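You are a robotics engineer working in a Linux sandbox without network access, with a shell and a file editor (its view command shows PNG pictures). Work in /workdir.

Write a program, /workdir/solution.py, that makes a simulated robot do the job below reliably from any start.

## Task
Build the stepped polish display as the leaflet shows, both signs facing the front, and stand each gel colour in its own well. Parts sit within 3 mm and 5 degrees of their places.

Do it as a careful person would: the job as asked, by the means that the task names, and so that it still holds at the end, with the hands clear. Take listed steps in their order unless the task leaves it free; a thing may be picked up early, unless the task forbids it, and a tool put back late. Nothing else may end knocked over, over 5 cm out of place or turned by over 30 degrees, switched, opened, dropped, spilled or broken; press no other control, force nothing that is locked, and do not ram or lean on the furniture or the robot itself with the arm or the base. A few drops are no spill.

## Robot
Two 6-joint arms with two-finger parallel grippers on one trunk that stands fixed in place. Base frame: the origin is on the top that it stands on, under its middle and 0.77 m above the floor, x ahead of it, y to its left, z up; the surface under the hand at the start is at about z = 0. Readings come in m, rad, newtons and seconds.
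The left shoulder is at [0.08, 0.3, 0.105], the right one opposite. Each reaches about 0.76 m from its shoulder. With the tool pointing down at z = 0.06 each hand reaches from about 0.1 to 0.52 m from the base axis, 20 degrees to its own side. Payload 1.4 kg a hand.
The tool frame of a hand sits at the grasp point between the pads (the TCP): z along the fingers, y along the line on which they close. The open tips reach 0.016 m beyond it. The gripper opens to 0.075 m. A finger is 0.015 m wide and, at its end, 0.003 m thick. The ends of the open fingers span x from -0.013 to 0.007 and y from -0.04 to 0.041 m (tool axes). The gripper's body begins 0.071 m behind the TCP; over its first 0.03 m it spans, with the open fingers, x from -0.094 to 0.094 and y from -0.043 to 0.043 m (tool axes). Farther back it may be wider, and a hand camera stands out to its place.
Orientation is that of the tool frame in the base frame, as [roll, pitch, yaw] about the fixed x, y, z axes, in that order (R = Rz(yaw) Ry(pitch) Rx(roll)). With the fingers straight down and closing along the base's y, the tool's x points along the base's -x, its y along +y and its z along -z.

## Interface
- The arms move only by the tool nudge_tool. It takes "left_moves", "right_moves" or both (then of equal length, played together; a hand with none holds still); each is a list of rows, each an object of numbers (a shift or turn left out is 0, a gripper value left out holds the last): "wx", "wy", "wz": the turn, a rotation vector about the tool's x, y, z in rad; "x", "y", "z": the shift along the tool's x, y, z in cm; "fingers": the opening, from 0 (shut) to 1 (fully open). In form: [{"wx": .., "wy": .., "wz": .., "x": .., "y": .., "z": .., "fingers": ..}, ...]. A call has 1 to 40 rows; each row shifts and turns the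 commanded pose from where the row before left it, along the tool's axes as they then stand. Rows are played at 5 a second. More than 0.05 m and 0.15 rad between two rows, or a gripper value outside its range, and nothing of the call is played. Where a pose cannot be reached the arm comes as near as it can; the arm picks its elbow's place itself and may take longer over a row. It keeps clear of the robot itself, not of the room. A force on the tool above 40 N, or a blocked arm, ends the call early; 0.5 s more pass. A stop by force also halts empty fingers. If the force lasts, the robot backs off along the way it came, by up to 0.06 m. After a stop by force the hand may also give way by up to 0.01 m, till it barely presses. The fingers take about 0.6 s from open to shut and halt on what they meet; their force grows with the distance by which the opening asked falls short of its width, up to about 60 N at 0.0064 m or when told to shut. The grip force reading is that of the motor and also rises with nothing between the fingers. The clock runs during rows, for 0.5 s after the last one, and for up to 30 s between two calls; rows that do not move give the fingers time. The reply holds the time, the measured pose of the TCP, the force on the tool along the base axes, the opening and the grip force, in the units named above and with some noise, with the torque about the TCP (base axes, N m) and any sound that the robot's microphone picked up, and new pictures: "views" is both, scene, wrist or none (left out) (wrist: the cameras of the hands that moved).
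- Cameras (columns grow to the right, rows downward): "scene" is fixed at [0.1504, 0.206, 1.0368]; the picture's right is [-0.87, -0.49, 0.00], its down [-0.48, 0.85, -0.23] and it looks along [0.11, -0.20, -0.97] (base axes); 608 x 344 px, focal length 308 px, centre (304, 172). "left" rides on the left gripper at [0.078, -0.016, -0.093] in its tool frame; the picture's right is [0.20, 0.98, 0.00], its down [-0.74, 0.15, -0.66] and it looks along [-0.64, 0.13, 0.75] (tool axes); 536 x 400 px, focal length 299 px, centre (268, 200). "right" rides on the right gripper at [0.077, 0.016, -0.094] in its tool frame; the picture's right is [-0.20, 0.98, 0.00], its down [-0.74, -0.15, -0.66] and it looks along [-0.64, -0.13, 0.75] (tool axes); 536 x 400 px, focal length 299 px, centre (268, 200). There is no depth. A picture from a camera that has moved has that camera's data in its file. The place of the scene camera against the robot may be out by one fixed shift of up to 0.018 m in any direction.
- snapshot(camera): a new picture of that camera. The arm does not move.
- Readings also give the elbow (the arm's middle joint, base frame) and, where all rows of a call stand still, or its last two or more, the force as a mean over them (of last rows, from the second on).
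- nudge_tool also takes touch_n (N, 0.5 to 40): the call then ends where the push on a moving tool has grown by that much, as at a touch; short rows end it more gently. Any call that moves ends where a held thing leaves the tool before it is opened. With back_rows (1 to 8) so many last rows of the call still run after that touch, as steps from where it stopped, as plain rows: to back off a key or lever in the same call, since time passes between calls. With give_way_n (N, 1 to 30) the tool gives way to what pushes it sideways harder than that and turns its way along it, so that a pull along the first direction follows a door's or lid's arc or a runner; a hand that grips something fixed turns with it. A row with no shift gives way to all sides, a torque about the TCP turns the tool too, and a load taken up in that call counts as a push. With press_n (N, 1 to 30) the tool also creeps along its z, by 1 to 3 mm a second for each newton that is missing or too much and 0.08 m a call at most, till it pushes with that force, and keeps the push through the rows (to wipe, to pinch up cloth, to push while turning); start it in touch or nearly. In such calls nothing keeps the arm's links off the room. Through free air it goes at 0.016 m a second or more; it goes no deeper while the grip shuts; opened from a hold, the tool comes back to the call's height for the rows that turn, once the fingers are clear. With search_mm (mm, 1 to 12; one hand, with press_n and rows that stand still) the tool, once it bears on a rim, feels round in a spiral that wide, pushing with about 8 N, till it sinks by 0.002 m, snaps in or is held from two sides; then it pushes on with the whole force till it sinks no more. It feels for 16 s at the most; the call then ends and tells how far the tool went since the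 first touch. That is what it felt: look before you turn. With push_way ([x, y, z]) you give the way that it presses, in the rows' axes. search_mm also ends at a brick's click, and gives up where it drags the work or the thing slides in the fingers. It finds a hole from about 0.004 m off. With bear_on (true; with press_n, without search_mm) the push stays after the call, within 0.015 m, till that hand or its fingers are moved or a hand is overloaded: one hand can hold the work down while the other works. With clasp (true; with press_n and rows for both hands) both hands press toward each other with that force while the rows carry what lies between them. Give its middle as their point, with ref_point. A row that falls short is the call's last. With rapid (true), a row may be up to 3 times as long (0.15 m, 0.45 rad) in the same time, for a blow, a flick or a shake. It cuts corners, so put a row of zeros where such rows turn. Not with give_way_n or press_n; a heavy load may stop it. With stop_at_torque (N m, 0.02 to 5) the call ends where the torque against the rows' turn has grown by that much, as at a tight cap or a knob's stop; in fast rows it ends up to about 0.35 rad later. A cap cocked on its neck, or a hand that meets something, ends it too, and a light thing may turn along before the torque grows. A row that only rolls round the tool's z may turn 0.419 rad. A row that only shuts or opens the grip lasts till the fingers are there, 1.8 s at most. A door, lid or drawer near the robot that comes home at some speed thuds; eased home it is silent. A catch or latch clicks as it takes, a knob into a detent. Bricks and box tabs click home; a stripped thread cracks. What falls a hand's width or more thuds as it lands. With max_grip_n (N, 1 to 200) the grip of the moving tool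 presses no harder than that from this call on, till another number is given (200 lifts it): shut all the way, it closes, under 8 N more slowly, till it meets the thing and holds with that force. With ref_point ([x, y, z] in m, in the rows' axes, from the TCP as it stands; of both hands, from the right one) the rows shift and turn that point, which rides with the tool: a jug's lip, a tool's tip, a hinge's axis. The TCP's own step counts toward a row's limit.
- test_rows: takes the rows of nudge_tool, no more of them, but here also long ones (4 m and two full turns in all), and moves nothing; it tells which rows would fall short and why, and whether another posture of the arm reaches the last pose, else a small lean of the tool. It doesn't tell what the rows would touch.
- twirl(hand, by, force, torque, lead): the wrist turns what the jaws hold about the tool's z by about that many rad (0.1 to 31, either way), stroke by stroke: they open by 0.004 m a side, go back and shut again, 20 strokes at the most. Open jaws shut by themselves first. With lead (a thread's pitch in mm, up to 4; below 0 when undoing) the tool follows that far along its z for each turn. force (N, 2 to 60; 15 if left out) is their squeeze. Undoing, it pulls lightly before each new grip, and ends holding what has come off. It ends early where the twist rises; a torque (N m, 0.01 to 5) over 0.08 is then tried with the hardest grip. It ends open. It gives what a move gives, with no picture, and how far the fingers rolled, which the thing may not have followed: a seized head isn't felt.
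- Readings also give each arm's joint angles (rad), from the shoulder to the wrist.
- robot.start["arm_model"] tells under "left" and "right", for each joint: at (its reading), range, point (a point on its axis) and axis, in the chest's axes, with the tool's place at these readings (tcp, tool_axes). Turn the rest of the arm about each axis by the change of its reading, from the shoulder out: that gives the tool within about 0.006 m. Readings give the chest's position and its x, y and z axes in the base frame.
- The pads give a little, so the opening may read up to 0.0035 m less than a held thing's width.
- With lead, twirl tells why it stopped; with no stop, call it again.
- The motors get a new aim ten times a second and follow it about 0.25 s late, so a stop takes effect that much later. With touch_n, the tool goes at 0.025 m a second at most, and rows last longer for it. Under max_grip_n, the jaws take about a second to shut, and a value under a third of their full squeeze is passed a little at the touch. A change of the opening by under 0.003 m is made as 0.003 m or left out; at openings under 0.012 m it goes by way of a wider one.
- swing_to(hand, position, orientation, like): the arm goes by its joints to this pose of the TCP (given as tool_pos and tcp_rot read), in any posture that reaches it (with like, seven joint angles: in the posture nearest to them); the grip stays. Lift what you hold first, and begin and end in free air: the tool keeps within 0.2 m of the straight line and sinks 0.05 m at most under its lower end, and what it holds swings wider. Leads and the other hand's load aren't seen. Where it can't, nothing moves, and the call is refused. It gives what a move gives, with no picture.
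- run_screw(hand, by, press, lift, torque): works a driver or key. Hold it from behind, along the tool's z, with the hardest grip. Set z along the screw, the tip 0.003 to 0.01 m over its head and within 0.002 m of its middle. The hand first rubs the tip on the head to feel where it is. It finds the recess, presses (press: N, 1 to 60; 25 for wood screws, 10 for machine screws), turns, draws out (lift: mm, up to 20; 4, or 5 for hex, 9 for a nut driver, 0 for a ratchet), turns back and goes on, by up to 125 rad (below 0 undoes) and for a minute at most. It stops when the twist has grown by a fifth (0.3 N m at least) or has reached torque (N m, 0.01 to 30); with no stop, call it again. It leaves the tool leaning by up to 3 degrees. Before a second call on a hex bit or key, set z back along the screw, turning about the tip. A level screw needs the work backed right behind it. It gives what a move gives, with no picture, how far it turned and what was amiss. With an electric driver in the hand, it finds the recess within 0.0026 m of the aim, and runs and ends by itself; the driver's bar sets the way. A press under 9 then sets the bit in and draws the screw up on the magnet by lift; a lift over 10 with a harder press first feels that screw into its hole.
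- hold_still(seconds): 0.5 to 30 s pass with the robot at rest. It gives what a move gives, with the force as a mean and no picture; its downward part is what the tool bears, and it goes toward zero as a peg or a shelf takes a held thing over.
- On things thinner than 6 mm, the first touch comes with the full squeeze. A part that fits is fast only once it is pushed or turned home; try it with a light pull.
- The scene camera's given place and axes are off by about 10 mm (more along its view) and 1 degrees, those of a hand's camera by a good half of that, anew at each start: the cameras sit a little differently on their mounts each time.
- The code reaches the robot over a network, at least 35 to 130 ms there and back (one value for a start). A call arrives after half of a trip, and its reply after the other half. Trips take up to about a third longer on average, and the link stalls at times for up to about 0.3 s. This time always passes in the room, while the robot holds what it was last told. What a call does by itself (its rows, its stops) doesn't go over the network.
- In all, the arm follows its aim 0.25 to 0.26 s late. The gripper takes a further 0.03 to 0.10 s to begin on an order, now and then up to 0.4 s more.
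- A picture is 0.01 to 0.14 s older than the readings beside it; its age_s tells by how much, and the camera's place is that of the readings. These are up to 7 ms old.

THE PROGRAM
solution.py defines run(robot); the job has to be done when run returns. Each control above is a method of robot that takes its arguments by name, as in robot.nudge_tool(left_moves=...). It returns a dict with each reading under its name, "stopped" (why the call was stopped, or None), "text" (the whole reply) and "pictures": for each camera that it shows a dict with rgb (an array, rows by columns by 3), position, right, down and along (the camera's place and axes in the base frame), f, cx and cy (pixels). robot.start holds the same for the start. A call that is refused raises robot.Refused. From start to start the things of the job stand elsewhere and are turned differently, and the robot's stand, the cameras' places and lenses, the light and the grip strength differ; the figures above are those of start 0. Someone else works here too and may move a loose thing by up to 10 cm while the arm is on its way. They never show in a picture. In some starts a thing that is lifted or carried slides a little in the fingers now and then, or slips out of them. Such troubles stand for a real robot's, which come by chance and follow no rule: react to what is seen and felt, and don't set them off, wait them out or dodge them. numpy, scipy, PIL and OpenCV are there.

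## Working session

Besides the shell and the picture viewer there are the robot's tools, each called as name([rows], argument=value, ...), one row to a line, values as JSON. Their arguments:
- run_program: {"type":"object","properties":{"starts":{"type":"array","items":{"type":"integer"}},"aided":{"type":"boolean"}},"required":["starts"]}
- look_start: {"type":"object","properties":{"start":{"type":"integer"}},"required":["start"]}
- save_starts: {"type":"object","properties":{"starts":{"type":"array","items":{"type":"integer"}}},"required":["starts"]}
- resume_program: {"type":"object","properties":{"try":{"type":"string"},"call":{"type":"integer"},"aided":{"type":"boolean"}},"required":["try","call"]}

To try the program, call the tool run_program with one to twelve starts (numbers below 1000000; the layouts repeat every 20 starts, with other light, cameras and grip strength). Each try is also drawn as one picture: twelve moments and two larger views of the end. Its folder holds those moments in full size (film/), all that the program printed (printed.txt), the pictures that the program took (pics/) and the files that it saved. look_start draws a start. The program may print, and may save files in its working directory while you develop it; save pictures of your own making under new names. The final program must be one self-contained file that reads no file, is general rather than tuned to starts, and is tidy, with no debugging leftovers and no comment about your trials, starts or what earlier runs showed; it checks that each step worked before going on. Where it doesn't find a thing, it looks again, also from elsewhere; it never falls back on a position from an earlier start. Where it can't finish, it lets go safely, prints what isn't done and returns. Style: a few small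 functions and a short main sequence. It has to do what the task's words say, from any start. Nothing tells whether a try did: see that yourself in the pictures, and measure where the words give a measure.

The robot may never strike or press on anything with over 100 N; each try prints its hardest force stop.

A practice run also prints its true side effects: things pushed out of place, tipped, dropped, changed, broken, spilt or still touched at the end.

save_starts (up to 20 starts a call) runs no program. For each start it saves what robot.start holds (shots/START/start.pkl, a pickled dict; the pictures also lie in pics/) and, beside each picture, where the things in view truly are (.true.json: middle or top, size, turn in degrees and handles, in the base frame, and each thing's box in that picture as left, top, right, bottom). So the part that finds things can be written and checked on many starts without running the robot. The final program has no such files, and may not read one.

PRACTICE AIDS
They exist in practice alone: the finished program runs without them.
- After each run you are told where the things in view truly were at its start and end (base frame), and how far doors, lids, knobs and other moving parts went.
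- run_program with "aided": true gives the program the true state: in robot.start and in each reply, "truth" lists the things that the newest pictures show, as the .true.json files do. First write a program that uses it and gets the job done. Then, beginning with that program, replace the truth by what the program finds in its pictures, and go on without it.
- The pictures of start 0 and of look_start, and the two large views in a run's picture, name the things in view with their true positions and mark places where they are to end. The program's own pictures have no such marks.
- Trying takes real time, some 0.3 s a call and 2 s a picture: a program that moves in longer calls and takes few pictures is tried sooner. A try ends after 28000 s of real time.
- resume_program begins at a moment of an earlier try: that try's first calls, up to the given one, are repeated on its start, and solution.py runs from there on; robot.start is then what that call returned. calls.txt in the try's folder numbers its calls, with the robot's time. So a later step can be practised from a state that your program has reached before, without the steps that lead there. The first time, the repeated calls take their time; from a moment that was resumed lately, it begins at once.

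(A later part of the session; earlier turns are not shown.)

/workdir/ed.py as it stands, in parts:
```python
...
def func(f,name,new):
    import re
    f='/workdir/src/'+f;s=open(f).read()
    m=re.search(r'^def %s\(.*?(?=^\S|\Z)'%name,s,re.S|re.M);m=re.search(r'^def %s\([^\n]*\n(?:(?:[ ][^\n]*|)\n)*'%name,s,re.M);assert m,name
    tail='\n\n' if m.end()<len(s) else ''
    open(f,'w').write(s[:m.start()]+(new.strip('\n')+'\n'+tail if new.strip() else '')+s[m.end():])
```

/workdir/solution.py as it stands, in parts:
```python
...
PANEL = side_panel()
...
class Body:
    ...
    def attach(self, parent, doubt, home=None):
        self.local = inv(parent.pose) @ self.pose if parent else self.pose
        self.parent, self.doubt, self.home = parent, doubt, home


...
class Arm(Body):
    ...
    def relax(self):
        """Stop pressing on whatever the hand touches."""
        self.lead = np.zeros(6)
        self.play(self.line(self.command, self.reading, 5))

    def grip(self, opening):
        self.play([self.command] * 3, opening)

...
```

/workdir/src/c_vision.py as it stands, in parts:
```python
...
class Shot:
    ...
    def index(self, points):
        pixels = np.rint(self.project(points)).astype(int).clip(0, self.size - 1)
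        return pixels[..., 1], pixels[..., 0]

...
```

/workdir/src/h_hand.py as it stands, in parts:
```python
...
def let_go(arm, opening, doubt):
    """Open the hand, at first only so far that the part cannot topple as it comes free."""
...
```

```bash
cd /workdir; cat src/g_find.py src/h_hand.py
```

```text
# ---------------------------------------------------------------- the kinds of parts, and finding them

@dataclasses.dataclass
class Feel:
    """One step of feeling a part into its seat."""
    end: int  # 1 for the end that is far from the camera, -1 for the near one
    rim: float  # height over the seat at which that end may catch
    start: tuple  # where it begins, along and across the part; SAME is where the last step left the far end
    search: tuple  # how widely it searches, along and across


@dataclasses.dataclass
class Kind:
    shape: Shape
    count: int
    floor: float  # height of its foot while it is loose
    yaws: np.ndarray  # turns to search for
    turns: tuple  # turns that leave it as it was
    grasps: list  # poses of the hand on it, each with a cost
    width: float  # of the closed hand
    opening: float
    half: float  # from its middle to the ends that are felt in
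    feels: list
    loose: np.ndarray  # doubt of its pose while loose
    snug: np.ndarray  # and once seated
    play: float = 2  # and of its place along the jaws
    slope: float = 7  # how much higher the near end is held
    shy: float = 0  # how far it keeps to the front on its way down
    spare: float = 0  # how much wider the hand opens to fetch it
    trust: float = .6  # the share of its edges that a picture must show

    @property
    def depth(self):
        return self.feels[0].rim


SAME = np.nan
LYING = spread((8, 8, 0), (0, 0, 2.5))
PANELS = Kind(PANEL, 2, floor=4, yaws=np.arange(0, 360, 5.), turns=(0,),
              grasps=[(tool(0, -11, 48, 90, 30), 0), (tool(0, 22, 58, 90, 45), 1.2)],
              width=5.5, opening=22, half=80, slope=8,
              feels=[Feel(1, 10, (-3, 0), (.3, 1)), Feel(-1, 10, (3.5, SAME), (0, 1))],
              loose=spread((8, 8, .3), (.1, 3, 2.5)), snug=spread(.25, (.1, 2, .15)))
SHELVES = Kind(SHELF, 3, floor=12, yaws=np.arange(0, 180, 4.), turns=(0, 180),
               grasps=[(tool(x, 0, 19, 0, lean), .02 * abs(x) + .01 * lean)
                       for x in (-21, 0, 21, 42, 63) for lean in (0, 12, 24)],
               width=41.5, opening=54, half=95, shy=8,
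               feels=[Feel(1, 16, (0, 0), (1, 1)), Feel(-1, 16, (SAME, SAME), (1, 1))],
               loose=LYING, snug=spread((.8, .3, .2), (.3, .1, .15)))
HEADERS = Kind(HEADER, 1, floor=4, yaws=np.arange(0, 180, 3.), turns=(0,),
               grasps=[(tool(0, 0, 46, yaw, lean), .08 * lean) for yaw in (0, 180) for lean in (25, 35, 39)],
               width=3.5, opening=20, spare=6, half=95, play=.3, slope=5.5,
               feels=[Feel(1, 30, (0, 4), (1.5, 0)), Feel(-1, 30, (SAME, 4), (1.2, 0)),
                      Feel(1, 20, (SAME, 0), (0, 1.3)), Feel(-1, 20, (SAME, SAME), (0, 1.3))],
               loose=spread((8, 8, .3), (3, .1, 2.5)), snug=spread((.7, .3, .2), (1.5, .1, .15)))
PRICES = Kind(PRICE, 1, floor=4, yaws=np.arange(0, 180, 6.), turns=(0,),
              grasps=[(tool(0, 0, 36, yaw, lean), .01 * lean) for yaw in (0, 180) for lean in (0, 12, 24)],
              width=3.5, opening=14, spare=12, half=40, play=1, slope=6, trust=.45,
              feels=[Feel(1, 10, (-4, 0), (.3, 1)), Feel(-1, 10, (3.5, SAME), (0, 1))],
              loose=spread((8, 8, .3), (3, .1, 2.5)), snug=spread(.3, (1, .3, .4)))
BOTTLES = Kind(BOTTLE, 12, floor=4, yaws=np.zeros(1), turns=range(0, 360, 15),
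               grasps=[(tool(0, 0, 60, 0, lean), .1 * abs(lean - 30)) for lean in (0, 28, 35)],
               width=16.5, opening=34, half=14, slope=0, shy=4, trust=.5,
               feels=[Feel(1, 12, (0, 0), (1, 1))],
               loose=spread((6, 6, .5), 0), snug=spread(.6, (.5, .5, 0)))
SIDE_VIEWS = ((260, 170, 230, 26, -105), (260, 210, 230, 26, -70), (260, 370, 230, 26, -105),
              (200, 450, 230, 26, 105), (270, 330, 230, 26, 80), (230, 300, 215, 18, 0))


def showing(shot, thing, spots):
    """The pixels of those spots of the thing that nothing else hides."""
    points = apply(thing.pose, spots)
    return shot.index(points[shot.in_view(points, skip=thing)])


def lettering(shots, sign):
    """How much lettering the pictures show on the sign's front, less that on its back."""
    total = 0
    for shot in shots:
        eye = apply(inv(sign.pose), shot.camera.pose[:3, 3])
        letters = shot.coloured(is_lettered)[showing(shot, sign, sign.shape.looks[is_lettered])]
        total -= (letters - .2).sum() * eye[1] / norm(eye)
    return total


def colour_misses(shots, bottle, names):
    """How unlike each of the named colours the bottle looks."""
    spots = grid((-3, 3), (-3, 3), (20, 28, 50, 58, 66))
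    pixels = np.vstack([shot.image[showing(shot, bottle, spots)] for shot in shots])
    seen = np.median(pixels, 0) if len(pixels) else np.full(3, 128)
    return [norm(np.log((seen + 15) / np.add(COLOURS[name], 15))) ** 2 for name in names]


def overlaps(thing, other):
    return other.shape.distance(apply(inv(other.pose) @ thing.pose, [thing.shape.cloud.mean(0)])) < 15


def identify(cell, shots, side):
    """Add the loose things that these shots show on one side of the table."""
    known, hands = cell.things, [shot.blockers for shot in shots]
    for kind in (PANELS, SHELVES, BOTTLES, HEADERS, PRICES):
        wanted = kind.count - sum(thing.shape is kind.shape for thing in cell.things)
        step = 4 if kind is BOTTLES else 6
        places = grid(np.arange(130, 520, step), side * np.arange(60, 660, step), [kind.floor])
        for thing in search(shots, kind.shape, places, kind.yaws, kind.loose, 3, wanted and wanted + 5):
            if wanted and thing.merit > .42 and not any(overlaps(thing, other) for other in cell.things):
                cell.loose.append(thing)
                wanted -= 1
        for shot, hand in zip(shots, hands):
            shot.blockers = hand + cell.things
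    new = cell.without(*known)
    for thing in new:
        if is_lettered in thing.shape.looks and lettering(shots, thing) < 0:
            thing.local = thing.local @ at(yaw=180)
    bottles = [thing for thing in new if thing.shape is BOTTLE]
    names = [name for name in COLOURS if all(thing.colour != name for thing in known)]
    misses = np.reshape([colour_misses(shots, bottle, names) for bottle in bottles], (len(bottles), len(names)))
    for i, j in zip(*linear_sum_assignment(misses)):
        bottles[i].colour = names[j]
    LOG('found', *['\n   %s %s %.2f' % (NAME(t), P(t.pose), t.merit) for t in new], shots=shots[:3], things=new)


def take_stock(cell, arm, shift=0):
    """Look over this arm's side of the table from several places, and note afresh what is there."""
    park(cell, cell.other(arm))
    shots = []
    for x, y, z, lean, roll in SIDE_VIEWS:
        place = at(x - abs(shift) / 2, arm.side * (y + shift), z)
        view = tool(*place[:3, 3], arm.bearing(place), lean) @ at(yaw=arm.side * roll)
        if rate(arm, [view], 75, cell.things) < -2:
            go(cell, arm, view, 75)
            shots.append(arm.still(arm.picture()))
    cell.loose = [thing for thing in cell.loose if thing.parent or thing.pose[1, 3] * arm.side < 0]
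    identify(cell, shots, arm.side)


def find(cell, kind, colour):
    """The loose parts of this kind; looks again and from elsewhere if none is known."""
    for shift, arm in itertools.product((0, -45, 45), cell.arms[::-1]):
        parts = [thing for thing in cell.loose if thing.shape is kind.shape and thing.colour == colour]
        if parts:
            return [part for part in parts if part.parent] or parts
        take_stock(cell, arm, shift)
    raise Failed("it was not found")


def read_sign(cell, kind, sign):
    """Look at a sign's face, to learn where its ends are and which side is lettered."""
    views = [level(sign.pose) @ at(yaw=side + turn) @ tool(0, -back, z, 90, lean)
             for turn in (0, -30, 30) for side in (0, 180) for back, z, lean in ((35, 100, 25), (90, 65, 35))]
    shot = view_from(cell, views, 75)
    sign.doubt = np.maximum(sign.doubt, kind.loose)
    hone([shot], sign, 24)
    LOG('read', P(sign.pose), sign.support, sign.seen, lettering([shot], sign), shots=[shot], things=[sign])
    if sign.support < kind.trust:
        raise Failed("it is not where it was")
    if lettering([shot], sign) < 0:
        sign.local = sign.local @ at(yaw=180)
    sign.doubt = spread((kind.play, 2, .3), (1.5, .1, 1))


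# ---------------------------------------------------------------- taking and placing

def reach_for(cell, arm, thing, grasp, opening, trust=.6):
    """Bring the open hand down to the grasp, looking twice on the way; if it lands on the thing, try beside."""
    go(cell, arm, up(50) @ thing.pose @ grasp, opening)
    for reach, rise in ((15, 26), (5, 20)):
        shot = cell.shot(arm)
        hone([shot], thing, reach)
        LOG('reach', P(thing.pose), thing.support, thing.seen, shots=[shot], things=[thing])
        if thing.support < trust:
            raise Failed("it is not where it was")
        arm.settle(up(rise) @ thing.pose @ grasp, 0, 1)
    for aside in (0, 1.5, -1.5, 3, -3):
        goal = thing.pose @ grasp @ at(y=aside)
        arm.settle(up(15) @ goal, .8, 2)
        LOG('  over', offset(goal, arm.pose) / spread(1, 1))
        arm.slide(goal, 4)
        LOG('  down', offset(goal, arm.pose) / spread(1, 1))
        if arm.pose[2, 3] < goal[2, 3] + 5:
            return
        arm.slide(up(20) @ goal, 4)
    raise Failed("the fingers did not get round it")


def take(arm, thing, grasp, width, opening, play=2):
    """Close the hand; the thing then rides in the jaws, where it can only slide and pivot between the pads."""
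    arm.grip(0)
    slip = offset(thing.pose @ grasp, arm.pose)
    LOG('take', arm.width, slip / spread(1, 1))
    if abs(arm.width - width) > 3.2:
        arm.grip(opening)
        raise Failed("the fingers missed it")
    upright = inv(grasp) @ level(grasp)
    jaws = Body(moved(np.eye(4), -slip * [1, 0, 1, 0, 1, 0]) @ upright, spread((play, .12, 2), (.15, 2, .15)), parent=arm)
    thing.local, thing.doubt, thing.parent, thing.home = inv(grasp @ upright), np.zeros(6), jaws, None
    arm.load, arm.grasped = thing, (arm.pose, arm.width, opening)


def see_load(cell, arm):
    """Fit the held part, which may have slid and pivoted between the pads, until it rests; gives the last shot."""
    part, jaws = arm.load, arm.load.parent
    pivots = [[0, angle * DEG, 0] for angle in sorted(span(16, 4), key=abs)]
    shifts = grid(span(12 * (jaws.doubt[0] > 1), 1.5), [0], np.arange(-27, 7, 1.5))
    for _ in range(3):
        shot, was = cell.shot(arm), jaws.local
        best_fit([shot], [part], jaws, pivots, shifts, bonus=.13)
        LOG('held', part.support, part.seen, offset(was, jaws.local) / spread(1, 1), shots=[shot], things=[part])
        if norm(offset(was, jaws.local)[:3]) < 3:
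            break
    return shot


def watch_load(cell, arm):
    """Learn from the other hand's view of it where the ends of a held sign are against the display."""
    other, part = cell.other(arm), arm.load
    park(cell, other, pose(cell.base.pose[:3, 3]) @ mirrored(other, -60, 110, 190, 15, 40))
    shot, seen = cell.shot(other), Body(inv(cell.base.pose) @ part.pose, spread((3, 0, 3), (0, 2, 0)), part.shape, cell.base)
    shot.blockers.remove(part)
    snap([shot], other, cell.display, grid(*[span(9, 1.5)] * 3), 2)
    fit([shot], cell.display)
    if best_fit([shot], [seen] + cell.display, seen, [np.zeros(3)], grid(span(9, 1), [0], span(9, 1))) > .7:
        LOG('watch', offset(part.pose, seen.pose) / spread(1, 1), [round(t.support, 2) for t in cell.display + [seen]], shots=[shot], things=cell.display + [seen])
        arm.local = holding(arm, seen.pose)


def let_go(arm, opening, doubt):
    """Open the hand, at first only so far that the part cannot topple as it comes free."""
    arm.relax()
    arm.load.attach(None, doubt)
    arm.load = None
    arm.grip(arm.width + 2)
    LOG('  eased', arm.width)
    arm.grip(opening)


def holding(arm, T):
    """The tool pose that brings the held thing to T."""
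    return T @ inv(arm.load.pose) @ arm.pose


def displaced(seat, tip, far, near):
    """The pose that leaves a part's ends, at plus and minus tip, this far from their places."""
    return seat @ pose(np.add(far, near) / 2, rot(np.cross(tip, np.subtract(far, near)) / (2 * tip @ tip)))


def astray(part, seat, point):
    """How far this point of the part is from its place, in the seat's axes."""
    return apply(inv(seat) @ part.pose, point) - point


def peck(arm, seat, end, rim, spots, poses):
    """Lower one end of the held part at spot after spot until it sinks past the rim."""
    bias = np.zeros(2)
    for spot in spots:
        lifted, pressed = (arm.aim(holding(arm, poses(np.r_[spot + bias, rim + z]))) for z in (2.5, -4))
        arm.play(arm.line(arm.command, lifted, 4) + [lifted] + arm.line(lifted, pressed, 2.3))
        miss = astray(arm.load, seat, end)
        LOG('    peck', miss - [0, 0, rim], spot, arm.force)
        if not -1.3 < miss[2] - rim < 3:
            return miss[2] < rim
        bias = np.clip(bias + .5 * (spot - miss[:2]), -2, 2)
    return False


def push_home(arm, seat, tip):
    """Press the held part down where it stands, harder and with more of a wiggle until it is home."""
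    for extra, wiggle, gap in ((2, 0, 1.2), (4, 0, 1.8), (6, 1.5, 2.5), (8, 2.5, 5)):
        ends = [astray(arm.load, seat, end) * [1, 1, 0] - [0, 0, extra] for end in (tip, -tip)]
        goal = arm.aim(holding(arm, displaced(seat, tip, *ends)))
        round_it = [pose(point) @ goal for point in circle(0, wiggle, 0, 8) if wiggle]
        arm.play(arm.line(arm.command, goal, 3) + round_it + [goal])
        LOG('  push', astray(arm.load, seat, tip), astray(arm.load, seat, -tip), arm.force)
        if max(astray(arm.load, seat, end)[2] for end in (tip, -tip)) < gap:
            return True
    return False


def line_up(cell, arm, kind, seat, tip, start):
    """Bring the held part just over its seat, by sight."""
    part, slope = arm.load, np.array([0, 0, kind.slope])
    front = -(inv(seat()) @ cell.base.pose)[:3, 1] * kind.shy
    for height, shyness in ((7, .3), (3, .05)):
        shot = see_load(cell, arm)
        if height == 7:
            align(shot, cell.base, cell.display)
        fit([shot], cell.display + [part])
        if support(cell.display) < .5:
            raise Failed("the display is not where it was")
        if kind is HEADERS:
            watch_load(cell, arm)
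        LOG('align', offset(seat(), part.pose) / spread(1, 1), [round(t.support, 2) for t in cell.display + [part]], shots=[shot], things=cell.display + [part])
        hover = np.r_[start, kind.depth + height] + shyness * front
        arm.settle(holding(arm, displaced(seat(), tip, hover, hover + slope)), .6, 2)


def insert(cell, arm, kind, seat, scatter):
    """Line the held part up, feel its far end in, then its near end, and push it home."""
    facing = (inv(arm.load.pose) @ arm.pose)[:3, 0] * [-1, -1, 0]
    facing = facing / norm(facing)
    tip, axes, turns = kind.half * facing, np.array([facing[:2], [-facing[1], facing[0]]]), np.arange(20)
    line_up(cell, arm, kind, seat, tip, kind.feels[0].start @ axes)
    seat, far = seat(), np.zeros(3)
    spiral = scatter * turns[:, None] ** .5 * np.c_[np.cos(2.4 * turns), np.sin(2.4 * turns)]
    for feel in kind.feels:
        def poses(spot):
            if feel.end > 0:
                return displaced(seat, tip, spot, spot + [0, 0, kind.slope])
            return displaced(seat, tip, np.r_[far[:2], feel.rim - 6] + facing * (facing @ (spot - far)), spot)

        start = np.where(np.isnan(feel.start), axes @ far[:2], feel.start)
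        if not peck(arm, seat, feel.end * tip, feel.rim, (start + spiral * feel.search) @ axes, poses):
            return False
        far = astray(arm.load, seat, tip)
    return push_home(arm, seat, tip)


def align(shot, base, mates):
    """Shift the display to where this shot shows it."""
    snap([shot], base, mates, grid(span(8, 1), span(8, 1), [0]), 2)


def approaches(arm, kind, T, grasp, rise, obstacles, least=2):
    """An option for each way round in which the hand can come down on a part at T."""
    for turn in kind.turns:
        poses = [up(z) @ T @ at(yaw=turn) @ grasp for z in (rise, rise / 2, 0)]
        twist = abs(wrap(heading(poses[0]) + 180 - arm.bearing(poses[0])))
        yield rate(arm, poses, kind.opening, obstacles, least) + (twist / 120) ** 2, arm, poses, at(yaw=turn)


def plan_grasp(cell, kind, parts, seat):
    """The nearest and handiest of these parts, with an arm and a grasp that also suit the seat."""
    for arm in sorted(cell.arms, key=lambda arm: -arm.side * parts[0].pose[1, 3]):
        options = []
        for grasp, cost in kind.grasps:
            cost += min(way[0] for way in approaches(arm, kind, seat, grasp, kind.depth + 20, cell.without(*parts)))
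            for part in parts if cost < np.inf else ():
                options += [(cost + own + .02 * part.pose[0, 3], arm, poses, (arm, part, turn, grasp))
                            for own, _, poses, turn in approaches(arm, kind, part.pose, grasp, 50, cell.without(part))]
        plan = choose(cell, options)
        if plan:
            return plan


def pick_up(cell, kind, arm, part, turn, grasp):
    loose = part.parent is None
    opening = kind.opening + kind.spare * loose
    part.attach(None, part.doubt)
    part.local = part.local @ turn
    reach_for(cell, arm, part, grasp, opening, kind.trust)
    take(arm, part, grasp, kind.width, opening, kind.play)
    if loose:
        cell.vacated.append((kind.shape, level(part.pose)))
    arm.slide(up(16) @ arm.pose, 4)
    arm.slide(up(24) @ arm.pose)
    shot = see_load(cell, arm)
    LOG('colour', part.colour, sorted(zip(np.round(colour_misses([shot], part, COLOURS), 2), COLOURS))[:3]) if part.colour else 0
    return arm


def free_spots(cell, kind, part):
    """Places where a shelf or a bottle can be put aside, the handiest first."""
    spots = [spot for shape, spot in cell.vacated if shape is kind.shape and kind in (SHELVES, BOTTLES)]
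    spots += [cell.base.pose @ at(x, -138) for x in (65, 0, -65) if kind is BOTTLES]
    spots.sort(key=lambda spot: -norm(spot[:2, 3] - [80, -300]) if kind is BOTTLES else spot[0, 3])
    return [spot for spot in spots if min(clearances(part.shape.cloud, [up(13) @ spot], cell.without(part))) > 12]


def turn_for(cell, arm, kind, T, rise):
    """The way round in which the hand can best bring its load down to T, if there is one."""
    grasp = inv(arm.load.pose) @ arm.pose
    return choose(cell, approaches(arm, kind, T, grasp, rise, cell.without(arm.load), -1))


def set_down(cell, arm, kind, spots):
    """Stand the held part on the first of these spots that is in reach."""
    part = arm.load
    for spot in spots:
        turn = turn_for(cell, arm, kind, spot, 30)
        if turn is not None:
            go(cell, arm, holding(arm, up(30) @ spot @ turn))
            see_load(cell, arm)
            arm.settle(holding(arm, up(10) @ spot @ turn), 1, 2)
            arm.slide(holding(arm, up(-1) @ spot @ turn), 3)
            let_go(arm, kind.opening, kind.loose)
            part.local = at(*part.pose[:2, 3], spot[2, 3], heading(part.pose))
            arm.slide(up(40) @ arm.pose, 8)
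            return
    raise Failed("its place is out of reach")


def fetch(cell, kind, parts, seat):
    """Pick up one of these parts for the seat, moving it first if it lies awkwardly; gives the arm."""
    part = parts[0]
    if isinstance(kind.shape, Sign):
        read_sign(cell, kind, part)
    plan = plan_grasp(cell, kind, parts, seat)
    for spot in [] if plan else free_spots(cell, kind, part):
        move = plan_grasp(cell, kind, [part], spot)
        if move:
            set_down(cell, pick_up(cell, kind, *move), kind, [spot])
            plan = plan_grasp(cell, kind, [part], seat)
        if plan:
            break
    if not plan:
        raise Failed("no grasp fits")
    return pick_up(cell, kind, *plan)


def place(cell, arm, kind, seat):
    """Put the held part in its seat and let go."""
    part = arm.load
    turn = turn_for(cell, arm, kind, seat(), kind.depth + 20)
    if turn is None:
        set_down(cell, arm, kind, free_spots(cell, kind, part))
        raise Failed("it has to be taken afresh")
    above = pose(cell.base.pose[:3, :3] @ [0, -kind.shy, kind.depth + 20])
    go(cell, arm, holding(arm, above @ seat() @ turn))
    for scatter in (.42, .6, .8):
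        if insert(cell, arm, kind, lambda: seat() @ turn, scatter):
            let_go(arm, kind.opening, kind.loose)
            part.local = seat()
            arm.slide(up(kind.depth + 20) @ arm.pose, 8)
            return
        arm.slide(up(kind.depth + 10 - astray(part, seat(), np.zeros(3))[2]) @ arm.pose, 4)
        arm.slide(holding(arm, above @ seat() @ turn), 4)
    raise Failed("it did not go in")
```

```bash
cd /workdir; cat src/i_base.py src/j_job.py; cat ex16.py dbg.py build.sh; python3 - <<'E'
import glob,re,collections
d=collections.defaultdict(list)
for f in sorted(glob.glob('runs/039_start*/log.txt')):
    for l in open(f):
        if 'REL' in l:
            t=l.split(); i=t.index('REL')
            d[(f[9:15],t[i+1],int(t[i+3]))].append((abs(float(t[i+4]))>2, float(t[i+6])))
import numpy as np
tot=collections.defaultdict(list)
for k in sorted(d):
    a=np.array(d[k]); print(k,len(a),int(a[:,0].sum()),np.abs(a[:,1]).mean().round(2)); tot[k[2]]+=d[k]
for k in sorted(tot):
    a=np.array(tot[k]); print(k,len(a),int(a[:,0].sum()),np.abs(a[:,1]).mean().round(2))
E
```

```text
# ---------------------------------------------------------------- the base

SURVEY = ((205, 125, 165, 48, 12), (190, 140, 125, 45, 26), (220, 70, 130, 5, 5),
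          (171, 45, 150, 81, 19), (290, 125, 125, 105, 0), (270, 70, 150, 155, -32))
OVERVIEW = ((205, 125, 215, 48, 16), (200, 60, 215, 10, 18), (280, 170, 215, 80, 18))


def survey(cell):
    """Look at the middle of the table with both hands; gives the base and the free lane it lies in."""
    arms, views = cell.arms, []
    for arm in arms:
        park(cell, arm)
    for arm in arms:
        for view in SURVEY:
            arm.travel(mirrored(arm, *view))
            views.append((arm, arm.picture()))
        park(cell, arm)
        calibrate_camera(arm, [picture for owner, picture in views if owner is arm])
    resting = [arm.reading for arm in arms]
    base = calibrate(views)
    lane = None if base is None else free_lane(views, base[1, 3])
    for arm, reading in zip(arms, resting):
        arm.locate(reading)
    if base is None:
        raise Failed("the base was not found")
    for arm in arms:
        arm.doubt = spread(1.5, .35)
    cell.base, cell.lane = Body(base, LYING, BASE), lane


def locate_base(cell):
    """Look for the base, with all that stands on it, from above."""
    base, mates = cell.base, cell.display
    for view, arm in itertools.product(OVERVIEW, [arm for arm in cell.arms if not arm.load]):
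        park(cell, cell.other(arm))
        go(cell, arm, mirrored(arm, *view), 75)
        shot, was = cell.shot(arm), base.local
        for guess in [was] + [level(thing.pose) for thing in find_base(shot, LYING)[:3]]:
            base.local = guess
            align(shot, base, mates)
            fit([shot], mates)
            LOG('locate', P(base.pose), base.support, base.seen, support(mates), shots=[shot], things=mates)
            if support(mates) > .75 and sum(mate.seen for mate in mates) > 200:
                return
        base.local = was
    raise Failed("the base was not found")


def free_lane(views, middle):
    """The right and left limits of the bare wood between the trays."""
    across, wood = np.arange(-300, 300, 2.), []
    points = grid(across, np.arange(220, 400, 6), [4])[:, [1, 0, 2]]
    for arm, picture in views:
        shot = arm.recall(picture)
        r, g, b = shot.image[shot.index(points)].T
        wood.append(np.where(shot.in_view(points), np.where((r > 1.15 * b) & (g > b), 1, -1), 0))
    taken = across[(np.sum(wood, 0).reshape(len(across), -1) < 0).mean(1) > .3]
    return max([-300, *taken[taken < middle - 80]]), min([300, *taken[taken > middle + 80]])


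def rim_grasps():
    """One finger in a long slot and one outside the base."""
    for side, y, facing, lean in itertools.product((-1, 1), (8, -45, 60), (90, -90), (0, 15)):
        yield tool(side * 109.25, y, 25, facing, lean), .02 * lean + .004 * abs(y - 8)


def plan_stroke(cell, start, goal, pivot):
    """The arm, grasp and way that bring the base nearest to its goal in one go."""
    turn = wrap(heading(goal) - heading(start))
    turns = [turn + 90 * k for k in sorted(range(-4, 5), key=lambda k: abs(wrap(90 * k))) if abs(turn + 90 * k) < 215]
    for turn in turns:
        way, options = [start, up(55) @ start], []
        if abs(turn) > 12:
            way += [at(*pivot, 55, heading(start) + share * turn) for share in np.linspace(0, 1, 7)]
        way += [at(*goal[:2, 3], height, heading(start) + turn) for height in (55, 0)]
        for arm, (grasp, cost) in itertools.product(cell.arms, rim_grasps()):
            poses = [T @ grasp for T in way[1:2] + way]
            options.append((cost + rate(arm, poses, 26, cell.loose), arm, poses, (arm, grasp, way)))
        plan = choose(cell, options)
        if plan:
            return plan
    raise Failed("the base cannot be reached")


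def turn_base(cell):
    """Set the base down between the trays with its front to the robot."""
    base, lane = cell.base, cell.lane
    goal = at(255, np.clip(np.clip(np.mean(lane), -40, 30), lane[0] + 130, lane[1] - 130), 0, -90)
    pivot = 255, max(lane[0] + 166, np.mean(lane))
    for _ in range(5):
        if norm(offset(base.pose, goal) / spread(10, 4)) < 1:
            base.doubt = spread((2, 2, 0), (0, 0, .7))
            return
        arm, grasp, way = plan_stroke(cell, base.pose, goal, pivot)
        reach_for(cell, arm, base, grasp, 25.5)
        take(arm, base, grasp, 21.5, 25.5)
        for start, end in zip(way[:-2], way[1:-1]):
            count = int(norm(offset(start, end) / spread(25, 16))) + 1
            for k in range(1, count + 1):
                arm.slide(moved(start, offset(start, end) * k / count) @ grasp)
                arm.learn(1)
        arm.lead = np.zeros(6)
        arm.slide(way[-1] @ grasp, 5)
        let_go(arm, 25.5, LYING)
        base.local = at(*base.pose[:2, 3], 0, heading(base.pose))
        arm.slide(up(50) @ arm.pose, 10)
        if hone([cell.shot(arm)], base, 12) < .7:
            raise Failed("the base is not where it was put")
    raise Failed("the base did not come to its place")


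# ---------------------------------------------------------------- the job

ROWS = "front shelf", "middle shelf", "back shelf"
SIDES = "left side panel", "right side panel"
LEAFLET = (  # stage by stage, each part's name, kind, place on the base, and the parts that carry it
    [(name, PANELS, at(x, 8, 6), ()) for name, x in zip(SIDES, (-95, 95))],
    [(name, SHELVES, at(0, y + 8, z + 6), SIDES) for name, (y, z) in zip(ROWS, STEPS)],
    [("header sign", HEADERS, at(0, 77, 141), SIDES), ("price sign", PRICES, at(0, -87, 6), ())],
    [(name, BOTTLES, at(x, STEPS[row][0] + 8, STEPS[row][1] + 10), (ROWS[row],))
     for name, (row, x) in zip(COLOURS, itertools.product((2, 1, 0), WELLS))])
FRONT_VIEWS = tool(0, -20, 205, 90, 35), tool(-75, -75, 150, 50, 25), tool(75, -75, 150, 130, 25)


def seat_of(cell, kind, home, carriers):
    """A place on the base, shifted with the parts that carry it."""
    shifts = []
    for part in (cell.built[name] for name in carriers):
        point = apply(inv(part.home), home[:3, 3] + [0, 0, kind.depth])
        point[0] *= part.shape is SHELF
        shifts.append(apply(part.local, point) - apply(part.home, point))
    return cell.base.pose @ pose(np.mean(shifts or [np.zeros(3)], 0)) @ home


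def view_display(cell, view):
    """A shot from this place over the base, with the display fitted to it."""
    shot = view_from(cell, [cell.base.pose @ at(y=-back) @ view for back in (0, 20, 40)], 20)
    align(shot, cell.base, cell.display)
    fit([shot], cell.display)
    LOG('view', [round(t.support, 2) for t in cell.display], shots=[shot], things=cell.display)
    return shot


def sits(cell, shot, name, kind):
    """Whether the shot shows this part in its place; where it shows it otherwise, the part is put there."""
    part = cell.built[name]
    if part.seen > 30 and part.support < .8:
        stray = Body(part.local, spread(3, 3), part.shape, cell.base)
        if hone([shot], stray, 10, (1, -1, 2, -2)) > max(part.support + .15, kind.trust):
            part.local, part.support = stray.local, stray.support
    seen, wanted = (apply(cell.base.pose @ T, part.shape.corners) - shot.camera.pose[:3, 3] for T in (part.local, part.home))
    misfit = (norm(np.cross(seen, wanted), axis=1) / norm(seen, axis=1)).max()  # across the line of sight
    LOG('  sits', name, part.support, part.seen, misfit, offset(part.home, part.local) / spread(1, 1), lettering([shot], part) if is_lettered in part.shape.looks else '', sorted(zip(np.round(colour_misses([shot], part, COLOURS), 2), COLOURS))[:2] if part.colour else '')
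    return part.seen > 30 and part.support > kind.trust and misfit < 3.5


def confirm(cell, steps, *shots):
    """See that these parts are in their places; one that no view shows there counts as loose again."""
    sightings = {}
    for shot in itertools.chain(shots, (view_display(cell, view) for view in FRONT_VIEWS)):
        steps = [step for step in steps if not sits(cell, shot, *step[:2])]
        if not steps:
            return
        for name, kind, *_ in steps:
            part = cell.built[name]
            if part.support > max(kind.trust, sightings.get(name, [0])[0]):
                sightings[name] = part.support, part.local
            part.local = part.home
    for name, *_ in steps:
        part = cell.built.pop(name)
        part.attach(cell.base if name in sightings else None, spread(2, 2))
        part.local = sightings[name][1] if name in sightings else part.local
        cell.loose.append(part)
    raise Failed(f"the {name} does not sit in its place")


def build(cell, name, kind, home, carriers):
    """Fetch a part, put it in its place, and see that it stays there."""
    seat = functools.partial(seat_of, cell, kind, home, carriers)
    LOG('=====', name)
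    arm = next((arm for arm in cell.arms if arm.load), None)
    arm = arm or fetch(cell, kind, find(cell, kind, name if kind is BOTTLES else None), seat())
    part = arm.load
    place(cell, arm, kind, seat)
    part.attach(cell.base, kind.snug, home)
    cell.loose.remove(part)
    cell.built[name] = part
    shot = cell.shot(arm)
    align(shot, cell.base, cell.display)
    fit([shot], cell.display)
    LOG('free', shots=[shot], things=cell.display)
    confirm(cell, [(name, kind)], shot)


def complete(cell, stage):
    for step in stage:
        if step[0] not in cell.built:
            build(cell, *step)
    confirm(cell, stage)


def withdraw(cell, arm):
    """Lift the hand out of where it was working, and note if its load is gone."""
    if arm.load and arm.width < arm.grasped[1] - 2:
        cell.loose = [thing for thing in cell.loose if thing is not arm.load]
        arm.load.attach(None, LYING)
        arm.load = None
        arm.grip(arm.grasped[2])
    for rise in (20, 20):
        if rate(arm, [up(rise) @ arm.pose], arm.width, []) < np.inf:
            arm.slide(up(rise) @ arm.pose, 6)
    park(cell, arm)


def recover(cell):
    """After a mishap, get the hands clear and look at everything afresh."""
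    for arm in cell.arms:
        withdraw(cell, arm)
    if cell.base:
        if cell.base.parent is None:
            locate_base(cell)
        for arm in cell.arms[::-1]:
            if not arm.load:
                take_stock(cell, arm)


def persist(cell, action, *arguments):
    """Do a step, and try again while it goes wrong no more than four times without progress."""
    setbacks = []
    while True:
        try:
            if setbacks:
                recover(cell)
            return action(cell, *arguments)
        except Failed as trouble:
            LOG('FAILED', action.__name__, trouble)
            setbacks.append(len(cell.built))
            if setbacks.count(setbacks[-1]) > 4:
                raise


def put_back(cell, arm):
    """Return the hand's load to where it was taken from."""
    place, _, opening = arm.grasped
    go(cell, arm, up(40) @ place)
    arm.settle(up(16) @ place, .6, 3)
    arm.slide(place, 3)
    let_go(arm, opening, LYING)


def finish(cell):
    """Leave both hands empty and clear of the work."""
    for arm in cell.arms:
        with contextlib.suppress(Failed, arm.robot.Refused):
            if arm.load:
                withdraw(cell, arm)
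            if arm.load:
                put_back(cell, arm)
            withdraw(cell, arm)


def run(robot):
    cell = Cell(robot)
    try:
        persist(cell, survey)
        for arm in cell.arms[::-1]:
            persist(cell, take_stock, arm)
        persist(cell, turn_base)
        for stage in LEAFLET:
            persist(cell, complete, stage)
        print("The display is finished.")
    except (Failed, robot.Refused) as trouble:
        missing = [name for stage in LEAFLET for name, *_ in stage if name not in cell.built]
        print(f"Stopped, because {trouble}. Not done:", ", ".join(missing) or "the last check")
    finish(cell)

def release(arm,v):
    if v!=4: arm.relax()
    if v==2:
        c=arm.command;arm.play([pose([r*np.cos(a),r*np.sin(a),0])@c for r,a in zip(np.linspace(2.5,0,14),np.arange(14)*1.57)])
    if v==3:
        rows=arm.rows([arm.command]*5);rows[0]['fingers']=0
        arm.read(arm.robot.nudge_tool(**{arm.name+'_moves':rows},max_grip_n=1))
        rows=arm.rows([arm.command]*3);rows[0]['fingers']=22/75
        arm.read(arm.robot.nudge_tool(**{arm.name+'_moves':rows},max_grip_n=1))
        arm.read(arm.robot.nudge_tool(**{arm.name+'_moves':rows[1:2]},max_grip_n=200))
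    arm.load.attach(None,PANELS.loose);arm.load=None
    if v==1: arm.grip(arm.width+3.5)
    if v==5: arm.grip(13)
    arm.grip(22)
def run(robot):
    cell = Cell(robot)
    persist(cell, survey)
    for arm in cell.arms[::-1]:
        persist(cell, take_stock, arm)
    persist(cell, turn_base)
    n=0
    for name,kind,home,carriers in LEAFLET[0]:
        seat=functools.partial(seat_of,cell,kind,home,carriers)
        arm=fetch(cell,kind,find(cell,kind,None),seat());part=arm.load;grasp=kind.grasps[0][0]
        go(cell,arm,holding(arm,up(30)@seat()))
        for k in range(31):
            while not insert(cell,arm,kind,seat,.5): arm.slide(holding(arm,up(25)@seat()),4)
            v=n%5;n+=1;before=arm.pose;release(arm,v)
            part.local=seat();part.attach(cell.base,spread((.5,.5,.3),(.2,3,.2)))
            shot=cell.shot(arm);believed=offset(before,arm.pose)[1];was=inv(cell.base.pose)@arm.pose
            best_fit([shot],[part,cell.base],part,[[0,a*DEG,0] for a in (0,3,-3,5.5,-5.5)],np.zeros((1,3)))
            lean=offset(home,part.local)[4]/DEG
            LOG('REL',name[0],arm.name[0],v,round(lean,1),'moved',believed,'true x',(inv(seat())@arm.pose)[0,3],part.support)
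            if k==30 and abs(lean)<1.5: break
            part.local=home;part.attach(None,kind.loose)
            if k==30: break
            arm.settle(part.pose@grasp,.8,2);take(arm,part,grasp,kind.width,22);arm.slide(up(25)@arm.pose,5)
        part.local=part.local if part.parent else seat();part.attach(cell.base,kind.snug,home);cell.loose.remove(part);cell.built[name]=part
        arm.slide(up(30)@arm.pose,8)
    finish(cell)

import pickle,os,json,glob
np.set_printoptions(precision=2,suppress=True,linewidth=200,legacy='1.25')
def P(T): return '(%.1f %.1f %.1f y%.1f t%.1f)'%(*T[:3,3],heading(T),tilt(T))
_n=[0]
def _overlay(shot,things,s=1.5):
    im=cv2.resize(shot.rgb.astype(np.uint8),None,fx=s,fy=s,interpolation=cv2.INTER_CUBIC).copy()
    for t in things:
        r=shot.edges(t)
        if not len(r):continue
        px,n=shot.trace(t.pose,r);m=shot.match(t.pose,r,2);ok=(m[2]>.1)&(abs(((m[0]-px)*n).sum(1))<.9)
        for u,o in zip(px,ok): cv2.circle(im,tuple(int(v) for v in np.round(((u+.5)*s-.5)*16)),10,(0,255,0) if o else (255,0,0),-1,cv2.LINE_AA,4)
    return im
def LOG(*a,shots=(),things=()):
    tag=''
    if shots:
        _n[0]+=1;tag='#%d'%_n[0]
        _dump(_n[0],a,shots[0],things)
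        cv2.imwrite('o%03d.jpg'%_n[0],np.hstack([_overlay(s,things) for s in shots])[...,::-1],[cv2.IMWRITE_JPEG_QUALITY,92])
    with open('log.txt','a') as f: print(tag,*[round(x,2) if isinstance(x,float) else x for x in a],file=f)
def truths(robot_start_no):
    d={(t['name'],tuple(t['centre'])):t for f in glob.glob(f'/workdir/shots/{robot_start_no%20}/pics/*.true.json') for t in json.load(open(f))['things']}
    return [(t['name'],at(1000*t['centre'][0],1000*t['centre'][1],1000*t['foot_top_z'][0],t['yaw'])) for t in d.values()]
def which(base):
    return min(range(20),key=lambda s:norm(offset(dict(truths(s))['display base'],base)/spread(1,1)))
PECKS=[];CHOSE={}
def NAME(t): return t.colour or [n for n in ('PANEL','SHELF','HEADER','PRICE','BOTTLE','BASE') if globals()[n] is t.shape][0]

def _sname(shape):
    for n in ('PANEL','SHELF','HEADER','PRICE','BOTTLE','BASE','WRIST','CAMERA'):
        if globals()[n] is shape: return n
    return 'F%d'%FINGERS.index(shape)
def _dump(k,a,shot,things):
    bodies=list(dict.fromkeys(b for t in [shot.camera,*shot.blockers,*things] for b in t.chain()))
    ix=lambda b:None if b is None else bodies.index(b)
    d=dict(k=k,text=str(a[0]),sum=int(shot.rgb.sum()),f=shot.focal,c=shot.centre+.5,cam=ix(shot.camera),blockers=[ix(b) for b in shot.blockers],things=[ix(b) for b in things],
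        bodies=[(b.local,b.doubt,b.shape and _sname(b.shape),ix(b.parent),b.home,b.colour,b.support,b.seen) for b in bodies])
    with open('scenes.pkl','ab') as f: pickle.dump(d,f)
#!/bin/bash
cat src/*.py dbg.py $1 > solution.py
cat >> solution.py <<'F'

_run=run
def run(robot):
    import traceback
    try: _run(robot)
    except BaseException as e: LOG('CRASH',traceback.format_exc()[-900:]);print('CRASH',str(e)[:100])
F
python3 -c "exec(open('solution.py').read())"
('start1', 'l', 0) 7 0 0.97
('start1', 'l', 1) 6 1 1.02
('start1', 'l', 2) 6 2 0.84
('start1', 'l', 3) 6 1 0.59
('start1', 'l', 4) 6 0 0.52
('start1', 'r', 0) 6 3 1.92
('start1', 'r', 1) 7 4 2.97
('start1', 'r', 2) 6 3 2.2
('start1', 'r', 3) 6 1 1.8
('start1', 'r', 4) 6 1 0.56
('start6', 'l', 0) 7 1 0.32
('start6', 'l', 1) 6 0 0.61
('start6', 'l', 2) 6 1 0.49
('start6', 'l', 3) 6 2 0.3
('start6', 'l', 4) 6 0 0.34
('start6', 'r', 0) 6 0 0.48
('start6', 'r', 1) 7 1 0.45
('start6', 'r', 2) 6 0 0.24
('start6', 'r', 3) 6 2 0.28
('start6', 'r', 4) 6 1 0.41
('start9', 'l', 0) 7 3 0.99
('start9', 'l', 1) 6 2 1.4
('start9', 'l', 2) 6 0 0.97
('start9', 'l', 3) 6 0 1.35
('start9', 'l', 4) 6 1 1.0
0 33 7 0.92
1 32 8 1.32
2 30 6 0.95
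3 30 6 0.86
4 30 3 0.57
```

```bash
cd /workdir; cat ed.py; cat > e3.py <<'E'
from ed import *
func('src/h_hand.py','let_go','''def let_go(arm, opening, doubt):
    """Open the hand; a side panel stays pressed down meanwhile, so that it does not tip in its slot."""
    if arm.load.shape is not PANEL:
        arm.relax()
    arm.load.attach(None, doubt)
    arm.load = None
    arm.grip(opening)
''')
E
python3 e3.py; ./build.sh empty.py; grep -n -A9 'def let_go' solution.py
```

```text
def sub(f,a,b,c=1):
    f='/workdir/src/'+f;s=open(f).read();assert s.count(a)>=1,(f,a);open(f,'w').write(s.replace(a,b,c))
def func(f,name,new):
    import re
    f='/workdir/src/'+f;s=open(f).read()
    m=re.search(r'^def %s\(.*?(?=^\S|\Z)'%name,s,re.S|re.M);m=re.search(r'^def %s\([^\n]*\n(?:(?:[ ][^\n]*|)\n)*'%name,s,re.M);assert m,name
    tail='\n\n' if m.end()<len(s) else ''
    open(f,'w').write(s[:m.start()]+(new.strip('\n')+'\n'+tail if new.strip() else '')+s[m.end():])
1152:def let_go(arm, opening, doubt):
1153-    """Open the hand, at first only so far that the part cannot topple as it comes free."""
1154-    arm.relax()
1155-    arm.load.attach(None, doubt)
1156-    arm.load = None
1157-    arm.grip(arm.width + 2)
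1158-    LOG('  eased', arm.width)
1159-    arm.grip(opening)
1160-
1161-
Traceback (most recent call last):
  File "/workdir/e3.py", line 2, in <module>
    func('src/h_hand.py','let_go','''def let_go(arm, opening, doubt):
    ~~~~^^^^^^^^^^^^^^^^^^^^^^^^^^^^^^^^^^^^^^^^^^^^^^^^^^^^^^^^^^^^^
        """Open the hand; a side panel stays pressed down meanwhile, so that it does not tip in its slot."""
        ^^^^^^^^^^^^^^^^^^^^^^^^^^^^^^^^^^^^^^^^^^^^^^^^^^^^^^^^^^^^^^^^^^^^^^^^^^^^^^^^^^^^^^^^^^^^^^^^^^^^
    ...<4 lines>...
        arm.grip(opening)
        ^^^^^^^^^^^^^^^^^
    ''')
    ^^^^
  File "/workdir/ed.py", line 5, in func
    f='/workdir/src/'+f;s=open(f).read()
                          ~~~~^^^
FileNotFoundError: [Errno 2] No such file or directory: '/workdir/src/src/h_hand.py'
```

```bash
cd /workdir; sed -i "s#'src/h_hand.py'#'h_hand.py'#" e3.py; python3 e3.py; ./build.sh empty.py; grep -n -A9 'def let_go' solution.py
```

```text
1152:def let_go(arm, opening, doubt):
1153-    """Open the hand; a side panel stays pressed down meanwhile, so that it does not tip in its slot."""
1154-    if arm.load.shape is not PANEL:
1155-        arm.relax()
1156-    arm.load.attach(None, doubt)
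1157-    arm.load = None
1158-    arm.grip(opening)
1159-
1160-
1161-def holding(arm, T):
```

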